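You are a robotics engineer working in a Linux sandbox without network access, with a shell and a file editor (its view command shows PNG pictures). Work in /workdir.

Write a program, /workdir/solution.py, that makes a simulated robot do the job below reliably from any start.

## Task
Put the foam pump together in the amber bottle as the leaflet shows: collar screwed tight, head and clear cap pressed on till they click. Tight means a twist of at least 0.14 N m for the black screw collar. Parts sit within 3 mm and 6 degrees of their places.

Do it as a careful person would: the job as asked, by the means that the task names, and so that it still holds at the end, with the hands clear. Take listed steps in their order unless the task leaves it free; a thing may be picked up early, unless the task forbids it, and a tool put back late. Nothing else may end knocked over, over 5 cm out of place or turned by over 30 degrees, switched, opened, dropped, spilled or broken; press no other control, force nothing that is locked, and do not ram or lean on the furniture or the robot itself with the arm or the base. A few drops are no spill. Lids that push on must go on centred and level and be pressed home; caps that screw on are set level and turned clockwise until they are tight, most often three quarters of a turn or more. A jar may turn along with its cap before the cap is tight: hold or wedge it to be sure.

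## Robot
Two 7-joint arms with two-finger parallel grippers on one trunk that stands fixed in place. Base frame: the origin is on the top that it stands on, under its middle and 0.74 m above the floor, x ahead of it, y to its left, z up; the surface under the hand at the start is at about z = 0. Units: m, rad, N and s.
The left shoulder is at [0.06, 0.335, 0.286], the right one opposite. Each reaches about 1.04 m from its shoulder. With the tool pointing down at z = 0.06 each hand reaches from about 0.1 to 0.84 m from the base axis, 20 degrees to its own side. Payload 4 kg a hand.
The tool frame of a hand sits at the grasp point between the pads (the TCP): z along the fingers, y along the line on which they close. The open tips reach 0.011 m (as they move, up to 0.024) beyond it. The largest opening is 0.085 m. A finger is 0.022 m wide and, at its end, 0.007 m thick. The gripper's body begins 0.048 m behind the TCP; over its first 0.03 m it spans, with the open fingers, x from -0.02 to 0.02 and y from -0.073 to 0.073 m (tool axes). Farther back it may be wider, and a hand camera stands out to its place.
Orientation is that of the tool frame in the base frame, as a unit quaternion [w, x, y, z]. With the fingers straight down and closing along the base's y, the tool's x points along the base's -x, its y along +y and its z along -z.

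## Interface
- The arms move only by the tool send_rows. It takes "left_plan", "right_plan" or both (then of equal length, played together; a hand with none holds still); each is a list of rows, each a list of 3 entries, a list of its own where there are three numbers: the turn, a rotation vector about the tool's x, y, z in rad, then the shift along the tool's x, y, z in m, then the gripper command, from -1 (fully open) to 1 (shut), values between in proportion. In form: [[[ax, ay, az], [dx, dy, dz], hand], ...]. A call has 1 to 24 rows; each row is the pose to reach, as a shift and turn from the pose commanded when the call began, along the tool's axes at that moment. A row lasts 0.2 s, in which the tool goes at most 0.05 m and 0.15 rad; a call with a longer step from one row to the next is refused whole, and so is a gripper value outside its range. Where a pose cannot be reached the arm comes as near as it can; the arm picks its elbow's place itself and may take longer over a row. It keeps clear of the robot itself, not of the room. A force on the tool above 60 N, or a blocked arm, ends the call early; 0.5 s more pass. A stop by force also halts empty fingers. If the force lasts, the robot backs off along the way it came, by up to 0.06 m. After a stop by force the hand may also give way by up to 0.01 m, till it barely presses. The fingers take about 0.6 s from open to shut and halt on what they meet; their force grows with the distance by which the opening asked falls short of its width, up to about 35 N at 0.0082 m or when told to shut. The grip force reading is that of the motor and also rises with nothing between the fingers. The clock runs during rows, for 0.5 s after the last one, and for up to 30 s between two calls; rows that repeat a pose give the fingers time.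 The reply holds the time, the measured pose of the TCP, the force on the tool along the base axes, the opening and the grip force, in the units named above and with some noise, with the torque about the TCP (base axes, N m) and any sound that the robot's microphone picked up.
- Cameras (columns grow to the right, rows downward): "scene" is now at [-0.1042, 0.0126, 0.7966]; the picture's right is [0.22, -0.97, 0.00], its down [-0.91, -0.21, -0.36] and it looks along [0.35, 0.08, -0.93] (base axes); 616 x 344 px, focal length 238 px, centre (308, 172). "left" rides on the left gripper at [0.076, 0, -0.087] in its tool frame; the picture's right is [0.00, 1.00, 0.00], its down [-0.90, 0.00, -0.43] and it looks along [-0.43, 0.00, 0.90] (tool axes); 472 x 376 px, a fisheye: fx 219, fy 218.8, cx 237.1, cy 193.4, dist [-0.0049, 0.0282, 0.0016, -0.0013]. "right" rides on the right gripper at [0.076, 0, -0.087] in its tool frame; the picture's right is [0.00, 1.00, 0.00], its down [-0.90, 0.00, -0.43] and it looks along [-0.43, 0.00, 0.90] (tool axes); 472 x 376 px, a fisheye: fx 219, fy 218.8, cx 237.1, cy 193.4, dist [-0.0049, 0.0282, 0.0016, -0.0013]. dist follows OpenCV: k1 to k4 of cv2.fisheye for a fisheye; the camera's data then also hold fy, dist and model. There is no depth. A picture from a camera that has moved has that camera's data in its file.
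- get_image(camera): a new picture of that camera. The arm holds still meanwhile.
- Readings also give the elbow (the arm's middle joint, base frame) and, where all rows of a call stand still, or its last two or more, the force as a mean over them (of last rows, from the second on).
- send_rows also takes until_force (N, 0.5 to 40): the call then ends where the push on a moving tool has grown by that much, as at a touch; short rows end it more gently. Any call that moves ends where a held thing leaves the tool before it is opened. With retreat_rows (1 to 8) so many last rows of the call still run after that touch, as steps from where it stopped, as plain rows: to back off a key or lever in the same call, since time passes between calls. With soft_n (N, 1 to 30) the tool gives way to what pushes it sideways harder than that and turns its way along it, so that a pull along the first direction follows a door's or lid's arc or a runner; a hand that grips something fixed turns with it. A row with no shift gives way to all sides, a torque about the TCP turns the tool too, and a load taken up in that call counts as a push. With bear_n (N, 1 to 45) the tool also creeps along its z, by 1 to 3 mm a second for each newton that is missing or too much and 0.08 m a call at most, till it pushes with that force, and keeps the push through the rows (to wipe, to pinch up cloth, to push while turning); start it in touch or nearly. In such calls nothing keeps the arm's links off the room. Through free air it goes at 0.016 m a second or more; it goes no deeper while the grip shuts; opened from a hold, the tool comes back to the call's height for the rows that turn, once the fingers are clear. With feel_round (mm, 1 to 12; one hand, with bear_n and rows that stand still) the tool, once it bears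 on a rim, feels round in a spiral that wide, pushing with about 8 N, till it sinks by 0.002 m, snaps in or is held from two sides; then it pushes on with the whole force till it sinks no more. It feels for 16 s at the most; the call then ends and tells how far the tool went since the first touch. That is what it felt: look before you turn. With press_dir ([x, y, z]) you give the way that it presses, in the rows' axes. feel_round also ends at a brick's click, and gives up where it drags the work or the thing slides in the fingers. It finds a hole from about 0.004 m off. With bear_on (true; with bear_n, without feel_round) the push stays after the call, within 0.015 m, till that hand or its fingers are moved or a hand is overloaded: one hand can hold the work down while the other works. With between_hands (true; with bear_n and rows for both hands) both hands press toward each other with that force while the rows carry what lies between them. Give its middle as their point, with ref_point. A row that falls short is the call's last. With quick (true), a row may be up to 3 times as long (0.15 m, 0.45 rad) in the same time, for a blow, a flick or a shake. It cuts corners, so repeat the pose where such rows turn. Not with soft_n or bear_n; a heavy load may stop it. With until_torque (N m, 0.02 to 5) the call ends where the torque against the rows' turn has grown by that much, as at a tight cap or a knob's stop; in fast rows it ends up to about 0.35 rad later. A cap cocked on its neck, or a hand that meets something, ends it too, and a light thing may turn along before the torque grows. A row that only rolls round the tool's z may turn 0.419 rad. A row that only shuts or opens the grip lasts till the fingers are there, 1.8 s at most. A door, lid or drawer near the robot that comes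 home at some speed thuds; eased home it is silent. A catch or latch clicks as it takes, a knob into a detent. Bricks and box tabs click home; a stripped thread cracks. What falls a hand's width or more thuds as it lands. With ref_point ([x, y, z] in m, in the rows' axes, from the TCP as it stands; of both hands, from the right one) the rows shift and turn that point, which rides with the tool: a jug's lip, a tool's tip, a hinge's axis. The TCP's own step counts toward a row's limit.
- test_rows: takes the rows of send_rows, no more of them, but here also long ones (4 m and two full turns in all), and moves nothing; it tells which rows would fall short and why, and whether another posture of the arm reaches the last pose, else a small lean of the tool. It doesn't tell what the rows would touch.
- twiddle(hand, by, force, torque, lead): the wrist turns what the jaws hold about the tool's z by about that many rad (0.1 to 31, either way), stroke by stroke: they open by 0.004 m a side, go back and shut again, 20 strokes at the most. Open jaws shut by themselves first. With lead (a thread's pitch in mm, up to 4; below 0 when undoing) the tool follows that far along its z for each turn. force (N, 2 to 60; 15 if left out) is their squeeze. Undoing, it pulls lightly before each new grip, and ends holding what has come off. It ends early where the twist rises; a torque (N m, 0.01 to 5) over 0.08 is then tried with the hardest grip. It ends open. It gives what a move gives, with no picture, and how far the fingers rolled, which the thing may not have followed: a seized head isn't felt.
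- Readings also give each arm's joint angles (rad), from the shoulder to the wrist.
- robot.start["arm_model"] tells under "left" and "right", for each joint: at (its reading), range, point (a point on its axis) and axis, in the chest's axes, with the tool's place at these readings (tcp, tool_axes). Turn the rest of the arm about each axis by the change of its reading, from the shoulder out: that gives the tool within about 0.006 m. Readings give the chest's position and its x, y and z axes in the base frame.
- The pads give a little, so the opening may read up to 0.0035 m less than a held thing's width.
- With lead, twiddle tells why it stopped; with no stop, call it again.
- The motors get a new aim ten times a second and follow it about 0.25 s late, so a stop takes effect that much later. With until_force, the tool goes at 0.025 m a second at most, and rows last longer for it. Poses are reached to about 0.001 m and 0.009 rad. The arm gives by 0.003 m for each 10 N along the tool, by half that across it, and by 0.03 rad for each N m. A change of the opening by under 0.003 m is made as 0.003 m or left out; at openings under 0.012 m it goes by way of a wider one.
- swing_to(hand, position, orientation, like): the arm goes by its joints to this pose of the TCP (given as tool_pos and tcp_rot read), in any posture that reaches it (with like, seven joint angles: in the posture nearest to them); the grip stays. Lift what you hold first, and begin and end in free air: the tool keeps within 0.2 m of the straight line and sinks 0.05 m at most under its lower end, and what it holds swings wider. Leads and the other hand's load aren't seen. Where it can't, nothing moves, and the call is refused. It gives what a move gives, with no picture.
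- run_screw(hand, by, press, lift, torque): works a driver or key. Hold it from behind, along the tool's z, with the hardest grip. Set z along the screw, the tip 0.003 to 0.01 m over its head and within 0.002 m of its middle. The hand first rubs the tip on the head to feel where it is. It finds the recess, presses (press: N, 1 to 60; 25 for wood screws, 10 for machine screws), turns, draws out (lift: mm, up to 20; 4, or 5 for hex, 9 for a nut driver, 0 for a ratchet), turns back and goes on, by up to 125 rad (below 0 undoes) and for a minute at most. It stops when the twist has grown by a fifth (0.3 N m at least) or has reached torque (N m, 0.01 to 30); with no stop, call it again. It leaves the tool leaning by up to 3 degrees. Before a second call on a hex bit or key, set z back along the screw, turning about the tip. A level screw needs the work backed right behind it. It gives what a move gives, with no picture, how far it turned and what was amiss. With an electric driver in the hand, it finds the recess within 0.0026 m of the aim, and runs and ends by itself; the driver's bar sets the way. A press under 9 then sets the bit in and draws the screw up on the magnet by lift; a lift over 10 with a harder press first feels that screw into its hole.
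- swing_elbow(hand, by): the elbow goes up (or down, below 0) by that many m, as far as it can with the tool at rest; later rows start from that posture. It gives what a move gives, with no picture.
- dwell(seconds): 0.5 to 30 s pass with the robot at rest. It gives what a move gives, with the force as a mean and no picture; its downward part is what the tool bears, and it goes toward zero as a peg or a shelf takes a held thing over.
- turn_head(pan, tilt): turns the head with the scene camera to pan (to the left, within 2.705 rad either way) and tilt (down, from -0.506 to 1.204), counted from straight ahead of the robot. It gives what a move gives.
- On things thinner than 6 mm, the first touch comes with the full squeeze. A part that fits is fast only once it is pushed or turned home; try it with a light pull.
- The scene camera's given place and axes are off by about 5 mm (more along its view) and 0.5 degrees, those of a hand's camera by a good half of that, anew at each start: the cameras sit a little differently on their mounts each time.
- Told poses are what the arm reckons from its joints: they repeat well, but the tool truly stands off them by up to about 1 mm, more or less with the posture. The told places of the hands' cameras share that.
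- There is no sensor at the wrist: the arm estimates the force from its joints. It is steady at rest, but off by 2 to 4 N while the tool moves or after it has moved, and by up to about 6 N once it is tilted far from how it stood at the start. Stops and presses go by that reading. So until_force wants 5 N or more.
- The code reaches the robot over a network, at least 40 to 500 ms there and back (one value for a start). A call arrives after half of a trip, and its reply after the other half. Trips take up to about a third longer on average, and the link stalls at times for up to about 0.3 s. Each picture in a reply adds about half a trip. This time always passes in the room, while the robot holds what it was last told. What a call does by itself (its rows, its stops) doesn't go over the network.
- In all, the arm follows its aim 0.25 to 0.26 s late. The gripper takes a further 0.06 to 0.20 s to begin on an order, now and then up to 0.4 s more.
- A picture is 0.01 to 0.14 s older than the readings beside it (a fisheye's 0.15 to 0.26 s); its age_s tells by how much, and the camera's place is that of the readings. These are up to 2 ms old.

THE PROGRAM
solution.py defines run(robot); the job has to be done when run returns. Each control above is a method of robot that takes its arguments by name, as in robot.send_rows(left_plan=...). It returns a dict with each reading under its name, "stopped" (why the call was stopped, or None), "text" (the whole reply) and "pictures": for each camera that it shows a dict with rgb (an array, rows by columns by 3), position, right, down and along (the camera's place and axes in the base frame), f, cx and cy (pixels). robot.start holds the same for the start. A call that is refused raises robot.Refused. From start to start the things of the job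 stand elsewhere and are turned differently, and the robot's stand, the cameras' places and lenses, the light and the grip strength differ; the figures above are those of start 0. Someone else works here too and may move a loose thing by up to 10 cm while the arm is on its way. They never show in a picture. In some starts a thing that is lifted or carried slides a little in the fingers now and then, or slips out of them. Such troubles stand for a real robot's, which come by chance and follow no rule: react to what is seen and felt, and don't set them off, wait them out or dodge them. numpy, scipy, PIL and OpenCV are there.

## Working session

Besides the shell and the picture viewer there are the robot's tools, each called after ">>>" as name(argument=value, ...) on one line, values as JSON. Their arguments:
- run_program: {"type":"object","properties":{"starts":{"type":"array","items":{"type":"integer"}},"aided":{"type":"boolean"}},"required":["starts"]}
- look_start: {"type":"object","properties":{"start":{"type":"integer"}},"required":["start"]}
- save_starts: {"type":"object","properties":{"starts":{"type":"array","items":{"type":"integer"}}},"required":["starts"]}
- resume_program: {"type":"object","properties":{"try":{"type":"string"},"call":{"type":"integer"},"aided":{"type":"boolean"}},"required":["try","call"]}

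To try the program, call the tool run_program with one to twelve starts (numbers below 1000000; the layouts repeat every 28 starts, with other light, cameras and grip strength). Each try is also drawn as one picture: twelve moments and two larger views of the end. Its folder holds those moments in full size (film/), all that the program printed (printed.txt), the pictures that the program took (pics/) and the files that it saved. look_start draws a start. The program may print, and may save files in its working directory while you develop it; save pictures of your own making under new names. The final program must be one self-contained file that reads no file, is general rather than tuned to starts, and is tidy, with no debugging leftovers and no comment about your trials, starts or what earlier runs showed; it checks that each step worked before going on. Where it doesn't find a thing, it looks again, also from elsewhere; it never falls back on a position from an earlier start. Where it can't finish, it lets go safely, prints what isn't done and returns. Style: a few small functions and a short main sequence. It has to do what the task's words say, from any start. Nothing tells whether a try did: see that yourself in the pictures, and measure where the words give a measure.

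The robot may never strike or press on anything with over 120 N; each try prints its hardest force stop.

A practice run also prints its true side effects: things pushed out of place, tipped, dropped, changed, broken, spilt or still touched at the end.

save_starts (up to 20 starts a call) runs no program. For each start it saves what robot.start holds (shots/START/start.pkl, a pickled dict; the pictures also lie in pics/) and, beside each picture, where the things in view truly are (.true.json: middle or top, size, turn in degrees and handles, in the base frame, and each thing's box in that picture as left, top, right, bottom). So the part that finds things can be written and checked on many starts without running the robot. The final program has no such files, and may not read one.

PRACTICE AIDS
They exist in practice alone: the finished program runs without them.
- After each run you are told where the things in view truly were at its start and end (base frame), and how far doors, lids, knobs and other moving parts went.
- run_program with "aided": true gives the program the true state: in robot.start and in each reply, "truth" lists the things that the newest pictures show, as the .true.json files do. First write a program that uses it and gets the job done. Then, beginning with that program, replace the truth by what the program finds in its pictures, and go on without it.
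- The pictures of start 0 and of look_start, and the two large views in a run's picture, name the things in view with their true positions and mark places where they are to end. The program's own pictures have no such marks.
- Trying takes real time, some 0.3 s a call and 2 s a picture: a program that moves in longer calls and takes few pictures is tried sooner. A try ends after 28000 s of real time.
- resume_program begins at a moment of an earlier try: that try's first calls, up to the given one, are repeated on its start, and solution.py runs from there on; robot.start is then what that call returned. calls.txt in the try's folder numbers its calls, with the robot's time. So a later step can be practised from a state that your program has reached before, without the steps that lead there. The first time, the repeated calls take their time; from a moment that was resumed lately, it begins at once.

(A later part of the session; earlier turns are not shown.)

View /tmp/m.png

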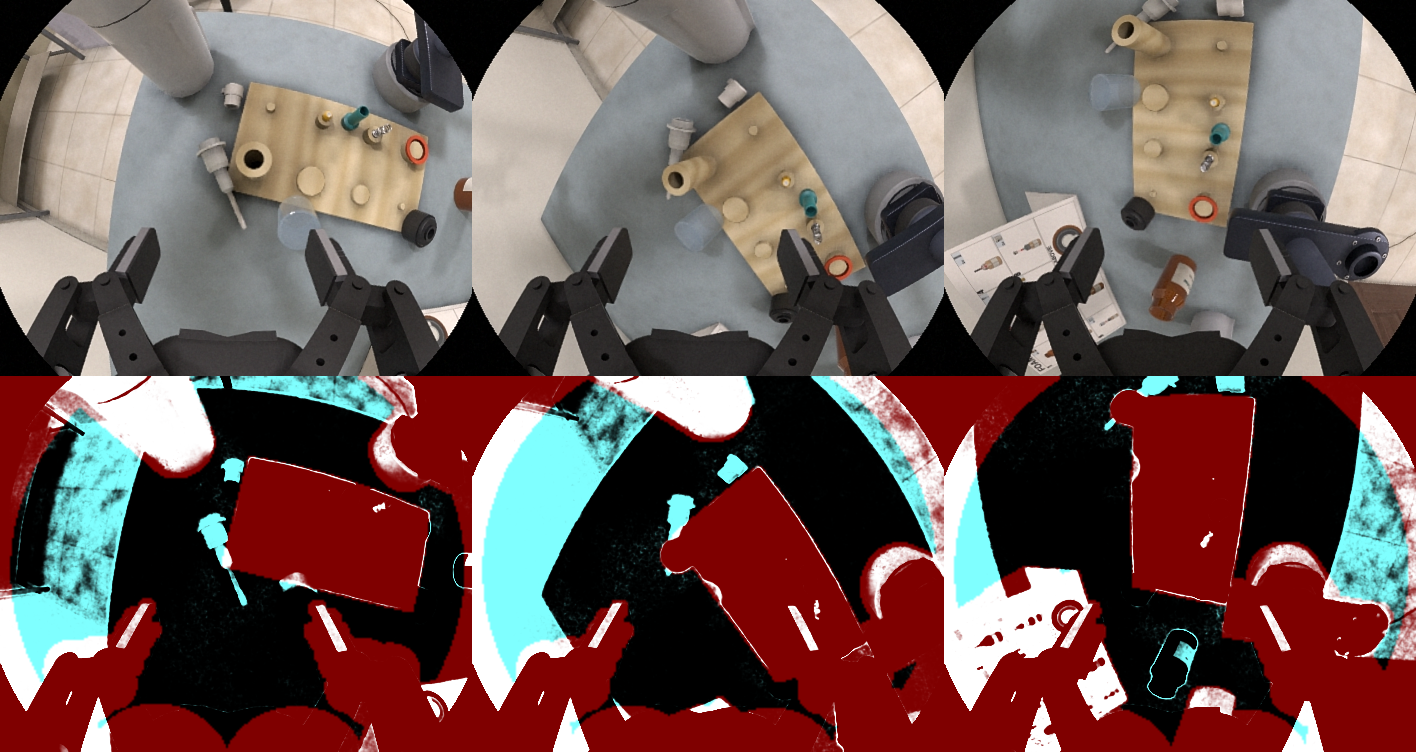

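```bash
cd /workdir; ls; ls src dev; wc -l src/*.py dev/*.py
```

```text
dev
pics
runs
shots
solution.py
src
start0
dev:
aid.py
aid0.py
base0.py
build.sh
calib.py
calib0.pkl
calib1.pkl
cam.py
draw.py
ds.py
exp1.py
exp10.py
exp11.py
exp12.py
exp2.py
exp3.py
exp4.py
exp5.py
exp6.py
exp7.py
exp8.py
exp9.py
kin0.py
mock0.py
mont.py
par.sh
plan0.py
plantest.py
sub.py
t.py
t2.py
t24.pkl
t3.py
tparts.py
truth.py
tscene.py
util0.py
vis.py

src:
a_geom.py
b_arm.py
c_parts.py
d_vision.py
e_plan.py
f_bench.py
   136 src/a_geom.py
   220 src/b_arm.py
    88 src/c_parts.py
   235 src/d_vision.py
    80 src/e_plan.py
   202 src/f_bench.py
    43 dev/aid.py
    50 dev/aid0.py
    44 dev/base0.py
     8 dev/calib.py
    51 dev/cam.py
    18 dev/draw.py
     3 dev/ds.py
    56 dev/exp1.py
    25 dev/exp10.py
    21 dev/exp11.py
    38 dev/exp12.py
    31 dev/exp2.py
    32 dev/exp3.py
    27 dev/exp4.py
    18 dev/exp5.py
    24 dev/exp6.py
    36 dev/exp7.py
    22 dev/exp8.py
    44 dev/exp9.py
    56 dev/kin0.py
    29 dev/mock0.py
    20 dev/mont.py
   108 dev/plan0.py
    26 dev/plantest.py
     4 dev/sub.py
     5 dev/t.py
     3 dev/t2.py
    19 dev/t3.py
    25 dev/tparts.py
     6 dev/truth.py
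    11 dev/tscene.py
    22 dev/util0.py
    92 dev/vis.py
  1978 total
```

```bash
cd /workdir; cat src/a_geom.py src/b_arm.py
```

```text
"""Put the foam pump together in the amber bottle.

Every part is found in the pictures by fitting its shape, taken with a grasp that both its present
place and the bottle allow, felt into its seat and checked there before the next one is fetched.
"""
import itertools
from contextlib import suppress
from dataclasses import dataclass

import cv2
import numpy as np
from scipy.spatial.distance import cdist
from scipy.spatial.transform import Rotation

MM = 0.001
X, Y, Z = np.eye(3)
TOOL_DOWN = np.diag([-1.0, 1, -1, 1])
inv, norm = np.linalg.inv, np.linalg.norm
random = np.random.default_rng(0)


class Trouble(Exception):
    """A step did not go as planned."""


def require(condition, complaint):
    if not condition:
        raise Trouble(complaint)


# ---------------------------------------------------------------- poses and solids

def unit(v):
    return v / norm(v, axis=-1, keepdims=True)


def around(count):
    return np.arange(count) * 2 * np.pi / count


def heading(angle):
    return np.stack([np.cos(angle), np.sin(angle), 0 * angle], -1)


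def pose(position=(0, 0, 0), axes=np.eye(3)):
    out = np.zeros(np.broadcast_shapes(np.shape(position)[:-1], np.shape(axes)[:-2]) + (4, 4))
    out[..., :3, :3], out[..., :3, 3], out[..., 3, 3] = axes, position, 1
    return out


def spin(axis, angle):
    cross, angle = np.cross(np.eye(3), axis), np.asarray(angle, float)[..., None, None]
    return np.eye(3) + np.sin(angle) * cross + (1 - np.cos(angle)) * (cross @ cross)


def turn(axis, angle):
    return pose(axes=spin(axis, angle))


def lifted(frame, height):
    return pose(np.multiply.outer(height, Z)) @ frame


def carry(frame, points):
    """Points, or balls (x, y, z, radius), taken out of a frame or of a stack of frames."""
    xyz = points[:, :3] @ np.swapaxes(frame[..., :3, :3], -1, -2) + frame[..., None, :3, 3]
    return np.concatenate([xyz, np.broadcast_to(points[:, 3:], xyz.shape[:-1] + (points.shape[1] - 3,))], -1)


def rod(start, end, radius):
    along = np.subtract(end, start, dtype=float)
    side = unit(np.cross(along, X if abs(along[0]) < 0.9 * norm(along) else Y))
    axes = np.column_stack([np.cross(side, unit(along)), side, unit(along)])
    return pose(start + along / 2, axes), np.array([radius, np.inf, norm(along) / 2])


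def block(frame, size):
    return frame, np.array(size) / 2


def lathed(*sections, at=(0, 0)):
    """Rods on one upright axis from (bottom, top, diameter) in millimetres."""
    return [rod(MM * np.r_[at, low], MM * np.r_[at, high], MM * width / 2) for low, high, width in sections]


def moved(frame, solids):
    return [(frame @ own, half) for own, half in solids]


def distance(points, solids):
    """Signed distance from each point to the nearest of the solids."""
    flat, best = np.ascontiguousarray(points.reshape(-1, 3).T), np.ones(points.shape[:-1]).ravel()
    for frame, half in solids:
        x, y, z = np.abs(frame[:3, :3].T @ flat - (frame[:3, 3] @ frame[:3, :3])[:, None])
        x, y, z = (np.sqrt(x * x + y * y) - half[0], -1.0, z - half[2]) if np.isinf(half[1]) else (x - half[0], y - half[1], z - half[2])
        outside = np.sqrt(np.maximum(x, 0) ** 2 + np.maximum(y, 0) ** 2 + np.maximum(z, 0) ** 2)
        best = np.minimum(best, np.where(outside > 0, outside, np.maximum(np.maximum(x, y), z)))
    return best.reshape(points.shape[:-1])


def first_hit(origin, rays, solids):
    """How far each ray runs before it meets one of the solids."""
    best = np.full(len(rays), 9.0)
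    for frame, half in solids:
        start, way = (origin - frame[:3, 3]) @ frame[:3, :3], rays @ frame[:3, :3] + 1e-9
        middle, spread = -start / way, np.abs(half / way)
        if np.isinf(half[1]):
            across = (way[:, :2] ** 2).sum(1, keepdims=True)
            middle[:, :2] = -way[:, :2] @ start[:2, None] / across
            square = middle[:, :1] ** 2 - (start[:2] @ start[:2] - half[0] ** 2) / across
            spread[:, :2] = np.sign(square) * np.sqrt(np.abs(square))
        near, far = (middle - spread).max(1), (middle + spread).min(1)
        best = np.where((near < far) & (near > 0), np.minimum(best, near), best)
    return best


def gap(balls, solids):
    return (distance(balls[..., :3], solids) - balls[..., 3]).min(-1)


def apart(balls, others):
    a, b = balls[..., :3], others[..., :3]
    square = (a * a).sum(-1)[..., None] + (b * b).sum(-1)[..., None, :] - 2 * a @ np.swapaxes(b, -1, -2)
    return (np.sqrt(np.abs(square)) - balls[..., 3:] - others[..., None, :, 3]).min((-1, -2))


def nearby(solids, point, reach):
    return [solid for solid in solids if distance(point, [solid]) < reach]


def balls_of(solids):
    """A chain of balls along each rod, wide enough to cover it."""
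    chains = [carry(frame, np.array([[0, 0, z, half[0]] for z in np.linspace(-half[2], half[2], 2 + int(half[2] / 0.01))]))
              for frame, half in solids]
    return np.vstack(chains + [np.zeros((0, 4))])


# ---------------------------------------------------------------- the robot

OPEN = 0.085
CAMERA_PLACE = np.array([0.076, 0, -0.087])
JOINT_WEIGHTS = np.array([1, 1.3, 1, 1, 0.7, 0.8, 0.3])
TABLE = [block(pose([0, 0, -0.5]), [4, 4, 1])]
MAST = [rod([0, 0, 0], [0, 0, 0.09], 0.052), block(pose([-0.018, 0, 0.095]), [0.182, 0.056, 0.022]),
        rod([-0.02, 0, 0.1], [-0.16, 0, 0.75], 0.028), rod([-0.12, 0, 0.66], [-0.12, 0, 0.95], 0.13)]
ARM_BASES = [rod([0.06, y, 0], [0.06, y, 0.24], 0.05) for y in (-0.335, 0.335)]


def tip_reach(width):
    """How far the finger tips stand beyond the tool point at this opening."""
    return np.sqrt(0.057 ** 2 - (width / 2 - 0.005) ** 2) - 0.0325


def hand_balls(width):
    tip, face, share = tip_reach(width), width / 2, width / OPEN
    root, knuckle = np.array([face + 0.021, tip - 0.052]), np.array([0.051 + 0.012 * share, -0.068 - 0.02 * share])
    side = [(x, face + 0.007, tip - z, 0.007) for x in (-0.005, 0.005) for z in (0.012, 0.022, 0.032)]
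    side += [(x, face + 0.0035, tip - 0.0035, 0.004) for x in (-0.008, 0.008)]
    side += [(x, face + 0.012, tip - 0.045, 0.012) for x in (-0.006, 0.006)]
    side += [(x, *(root + s * (knuckle - root)), 0.013) for x in (-0.007, 0.007) for s in (0, 0.5, 1)]
    side += [(0, 0.02, -0.069, 0.021), (0, 0.012, -0.098, 0.032), (0.058, 0.026, -0.158, 0.027)]
    body = [(0, 0, -z, 0.041) for z in (0.12, 0.16, 0.2)] + [(0.082, 0, -0.103, 0.022), (-0.042, 0, -0.107, 0.025)]
    return np.vstack([side, np.multiply(side, [1, -1, 1, 1]), body])


def hand_points(width):
    """The hand's balls together with the sharp borders of its pads."""
    tip, face = tip_reach(width), width / 2
    pad = [(x, face + y, tip, 0) for x in np.linspace(-0.011, 0.011, 5) for y in (0, 0.007)]
    pad += [(x, face, tip - z, 0) for x in (-0.011, 0.011) for z in np.linspace(0.004, 0.028, 7)]
    return np.vstack([hand_balls(width), pad, np.multiply(pad, [1, -1, 1, 1])])


class Chain:
    """Kinematics of one arm, for many postures at once."""

    def __init__(self, start, side):
        model = start["arm_model"][side]
        frame, self.points, self.axes = pose(start["chest position"]), [], []
        for point, axis, angle in zip(np.array(model["point"]), unit(np.array(model["axis"])), model["at"]):
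            self.points.append(carry(frame, point[None])[0])
            self.axes.append(frame[:3, :3] @ axis)
            frame = frame @ pose(point) @ turn(axis, -angle) @ pose(-point)
        self.tool = frame @ pose(model["tcp"], Rotation.from_matrix(np.transpose(model["tool_axes"])).as_matrix())
        self.low, self.high = np.transpose(model["range"])

    def forward(self, q):
        """Tool poses, joint places and joint axes."""
        axes, origin, joints, pivots = np.eye(3)[None], np.zeros((len(q), 3)), [], []
        for point, axis, angle in zip(self.points, self.axes, q.T):
            joints.append(axes @ point + origin)
            axes = axes @ spin(axis, angle)
            pivots.append(axes @ axis)
            origin = joints[-1] - axes @ point
        return pose(origin, axes) @ self.tool, np.stack(joints, 1), np.stack(pivots, 1)

    def follow(self, q, target):
        """Bring each posture to the tool pose; also tell which of them get there."""
        for _ in range(5):
            tool, joints, pivots = self.forward(q)
            twist = Rotation.from_matrix(target[:3, :3] @ np.swapaxes(tool[:, :3, :3], 1, 2)).as_rotvec()
            miss = np.hstack([target[:3, 3] - tool[:, :3, 3], 0.3 * twist])
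            if np.abs(miss).max() < 1e-4:
                break
            rates = np.concatenate([np.cross(pivots, tool[:, None, :3, 3] - joints), 0.3 * pivots], 2)
            step = rates @ np.linalg.solve(np.swapaxes(rates, 1, 2) @ rates + 1e-5 * np.eye(6), miss[..., None])
            q = q + np.clip(step[..., 0], -0.4, 0.4)
        return q, norm(miss, axis=1) < 5e-4

    def slack(self, q):
        return np.minimum(q - self.low, self.high - q).min(-1)

    def within(self, q):
        return np.clip(q, self.low + 0.2, self.high - 0.2)

    def postures(self, target):
        """Postures that put the tool at the pose, with the elbow swung out in steps."""
        shoulder = self.points[1]
        upper, fore, hand = np.diff([shoulder[2], self.points[3][2], self.points[5][2], self.tool[2, 3]])
        wrist = target[:3, 3] - hand * target[:3, 2] - shoulder
        cosine = (wrist @ wrist - upper ** 2 - fore ** 2) / (2 * upper * fore)
        if not -0.86 < cosine < 0.99:
            return np.zeros((0, 7))
        bend, line = np.arccos(cosine), unit(wrist)
        lean = np.arctan2(fore * np.sin(bend), upper + fore * cosine)
        hinge = spin(line, np.linspace(-1.35, 1.35, 13)) @ unit(np.cross(Z, line))
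        along = np.cos(lean) * line + np.sin(lean) * np.cross(line, hinge)
        first = np.stack([np.cross(hinge, along), hinge, along], 2)
        last = np.swapaxes(first @ spin(Y, bend), 1, 2) @ target[:3, :3] @ self.tool[:3, :3].T
        ends = [(e, e * [1, -1, 1] + [np.pi, 0, np.pi]) for e in map(euler_angles, (first, last))]
        q = np.vstack([np.column_stack([a, np.full(len(a), bend), b]) for a, b in itertools.product(*ends)])
        q, there = self.follow(q * np.sign(np.sum(self.axes, 1)), target)
        q = (q + np.pi) % (2 * np.pi) - np.pi
        return q[there & (self.slack(q) > 0.12)]


def euler_angles(axes):
    """Turns about z, y and z that give these axes."""
    return np.column_stack([np.arctan2(axes[:, 1, 2], axes[:, 0, 2]), np.arccos(np.clip(axes[:, 2, 2], -1, 1)),
                            np.arctan2(axes[:, 2, 1], -axes[:, 2, 0])])


def link_balls(tool, joints):
    """Balls along the upper arm (the first ten, from the shoulder on), the forearm and the wrist."""
    links = [(joints[:, 1], joints[:, 3], np.linspace(0, 1, 10)), (joints[:, 3], joints[:, 5], np.linspace(0.14, 1, 7)),
             (joints[:, 5], tool[:, :3, 3], (0.12, 0.24))]
    centres = np.stack([a + s * (b - a) for a, b, steps in links for s in steps], 1)
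    radii = MM * np.array([60, 52, 49, 48, 48, 48, 48, 50, 54, 60, 51, 47, 44, 43, 44, 48, 51, 47, 43])
    return np.dstack([centres, np.broadcast_to(radii, centres.shape[:2])])


def route(chain, start, goal, clearance, margin, rounds=60):
    """Postures to pass between two postures, from two random trees that grow until they meet."""
    ends = np.array([start, goal])
    room = clearance(ends) - 0.002

    def free_share(a, b, count):
        q = np.linspace(a, b, count + 1)[1:].reshape(-1, 7)
        need = np.minimum(margin, (room + 0.03 * norm(q[:, None, :6] - ends[:, :6], axis=2)).min(1))
        return np.cumprod((clearance(q) >= need).reshape(count, -1), 0).mean(0)

    def joined(a, b):
        return all(free_share(a, b, 1 + int(np.abs(b - a).max() / step))[0] == 1 for step in (0.3, 0.04))

    trees, tried = [[[start]], [[goal]]], np.zeros((1, 1))
    for _ in range(rounds):
        tips = [np.array([path[-1] for path in tree]) for tree in trees]
        tried = np.pad(tried, [(0, len(own) - size) for own, size in zip(tips, tried.shape)])
        spans = cdist(*(own * JOINT_WEIGHTS for own in tips)) + tried
        for i, j in zip(*np.unravel_index(np.argsort(spans, None)[:6], spans.shape)):
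            tried[i] += 0.1
            tried[:, j] += 0.1
            if joined(tips[0][i], tips[1][j]):
                path, short = trees[0][i] + trees[1][j][::-1], [0]
                while short[-1] < len(path) - 1:
                    short.append(next(k for k in range(len(path) - 1, 0, -1) if k == short[-1] + 1 or joined(path[short[-1]], path[k])))
                return [path[k] for k in short[1:]]
        for tree, own, others in zip(trees, tips, tips[::-1]):
            aims = np.vstack([random.choice(own, 12), random.choice(others, 12)]) + 0.8 * random.standard_normal((24, 7))
            nearest = cdist(aims * JOINT_WEIGHTS, own * JOINT_WEIGHTS).argmin(1)
            steps = 0.7 * unit(chain.within(aims) - own[nearest])
            shares = free_share(own[nearest], chain.within(own[nearest] + steps), 10)
            tree += [tree[i] + [own[i] + share * (chain.within(own[i] + step) - own[i])]
                     for i, step, share in zip(nearest, steps, shares) if share > 0.25]
    return None


class Arm:
    """One arm: its readings, the pose it was last told and its basic moves."""

    def __init__(self, robot, side):
        self.robot, self.side, self.chain = robot, side, Chain(robot.start, side)
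        self.load, self.opening, self.sounds = [], OPEN, ""
        self.camera_shift = np.zeros(3)
        self.read(robot.start)

    def read(self, reply, aim=None):
        self.q = np.array(reply[self.side + "_joint angles"])
        axes = Rotation.from_quat(np.roll(reply[self.side + "_tcp_rot"], -1)).as_matrix()
        self.tool = pose(reply[self.side + "_tool_pos"], axes)
        self.width, self.force = reply[self.side + "_grip_width"], np.array(reply[self.side + "_contact_force"])
        self.aim = self.tool if aim is None else aim
        self.reply = reply

    def balls(self):
        tool, joints, _ = self.chain.forward(self.q[None])
        return np.vstack([link_balls(tool, joints)[0], carry(self.tool, self.hand())])

    def hand(self):
        return np.vstack([hand_balls(self.width), balls_of(self.load)])

    def clearance(self, q, solids, other, hand):
        """Least distance in each posture to the things and to the robot itself; a sagging elbow counts as lack of room."""
        tool, joints, _ = self.chain.forward(q)
        links, hands = link_balls(tool, joints), carry(tool, hand)
        outer = np.concatenate([links[:, 10:], hands], 1)
        line = unit(joints[:, 5] - joints[:, 1])
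        upright = (unit(np.cross(line, joints[:, 3] - joints[:, 1])) * unit(np.cross(line, Z))).sum(1)
        robot = [gap(links[:, 2:], MAST), gap(outer, ARM_BASES), apart(outer[:, 5:], links[:, :4]) - 0.02,
                 apart(np.concatenate([links, hands], 1), other) - 0.005]
        return np.min([np.min(robot, 0) - 0.012, gap(links[:, 2:], solids), gap(hands, solids + MAST),
                       0.3 * (upright - 0.15), 0.7 - tool[:, 2, 3]], 0)

    def swing(self, q, halvings=3):
        """Go by the joints, in halves where the tool would stray far from the straight line; tell whether that worked."""
        tools = self.chain.forward(np.linspace(self.q, q, 15))[0]
        line = tools[:, :3, 3]
        if norm(line - np.linspace(line[0], line[-1], 15), axis=1).max() < 0.1 and line[:, 2].min() > line[[0, -1], 2].min() - 0.03:
            quaternion = np.roll(Rotation.from_matrix(tools[-1, :3, :3]).as_quat(), 1)
            with suppress(self.robot.Refused):
                reply = self.robot.swing_to(hand=self.side, position=line[-1].tolist(), orientation=quaternion.tolist(), like=q.tolist())
                self.read(reply, None if reply["stopped"] else tools[-1])
                require(not reply["stopped"], f"the {self.side} arm was stopped: {reply['stopped']}")
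                return np.abs(self.q - q).max() < 0.15
        return halvings > 0 and self.swing((self.q + q) / 2, halvings - 1) and self.swing(q, halvings - 1)

    def move(self, target, step=0.02, touch=None):
        """Go straight to a pose; with touch, only until the push has grown by so much. Tell whether it got there."""
        start, change = self.aim, inv(self.aim) @ target
        twist, way = Rotation.from_matrix(change[:3, :3]).as_rotvec(), change[:3, 3]
        count = int(np.clip(max(norm(way) / step, norm(twist) / 0.1) + 1, 1, 24))
        grip = float(np.clip(1 - 2 * self.opening / OPEN, -1, 1))
        rows = [[(twist * s).tolist(), (way * s).tolist(), grip] for s in np.arange(1, count + 1) / count]
        reply = self.robot.send_rows(**{self.side + "_plan": rows}, **({"until_force": touch} if touch else {}))
        self.read(reply, target)
        if reply["stopped"]:
            share = np.clip((inv(start) @ self.tool)[:3, 3] @ way / (way @ way + 1e-12), 0, 1)
            self.aim = start @ pose(share * way, Rotation.from_rotvec(share * twist).as_matrix())
        if norm(self.aim[:3, 3] - self.tool[:3, 3]) > (0.02 if touch else 0.004):
            self.aim = self.tool
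        return self.aim is target

    def grip(self, opening):
        self.opening = float(np.clip(opening, 0, OPEN))
        self.move(self.aim)
```

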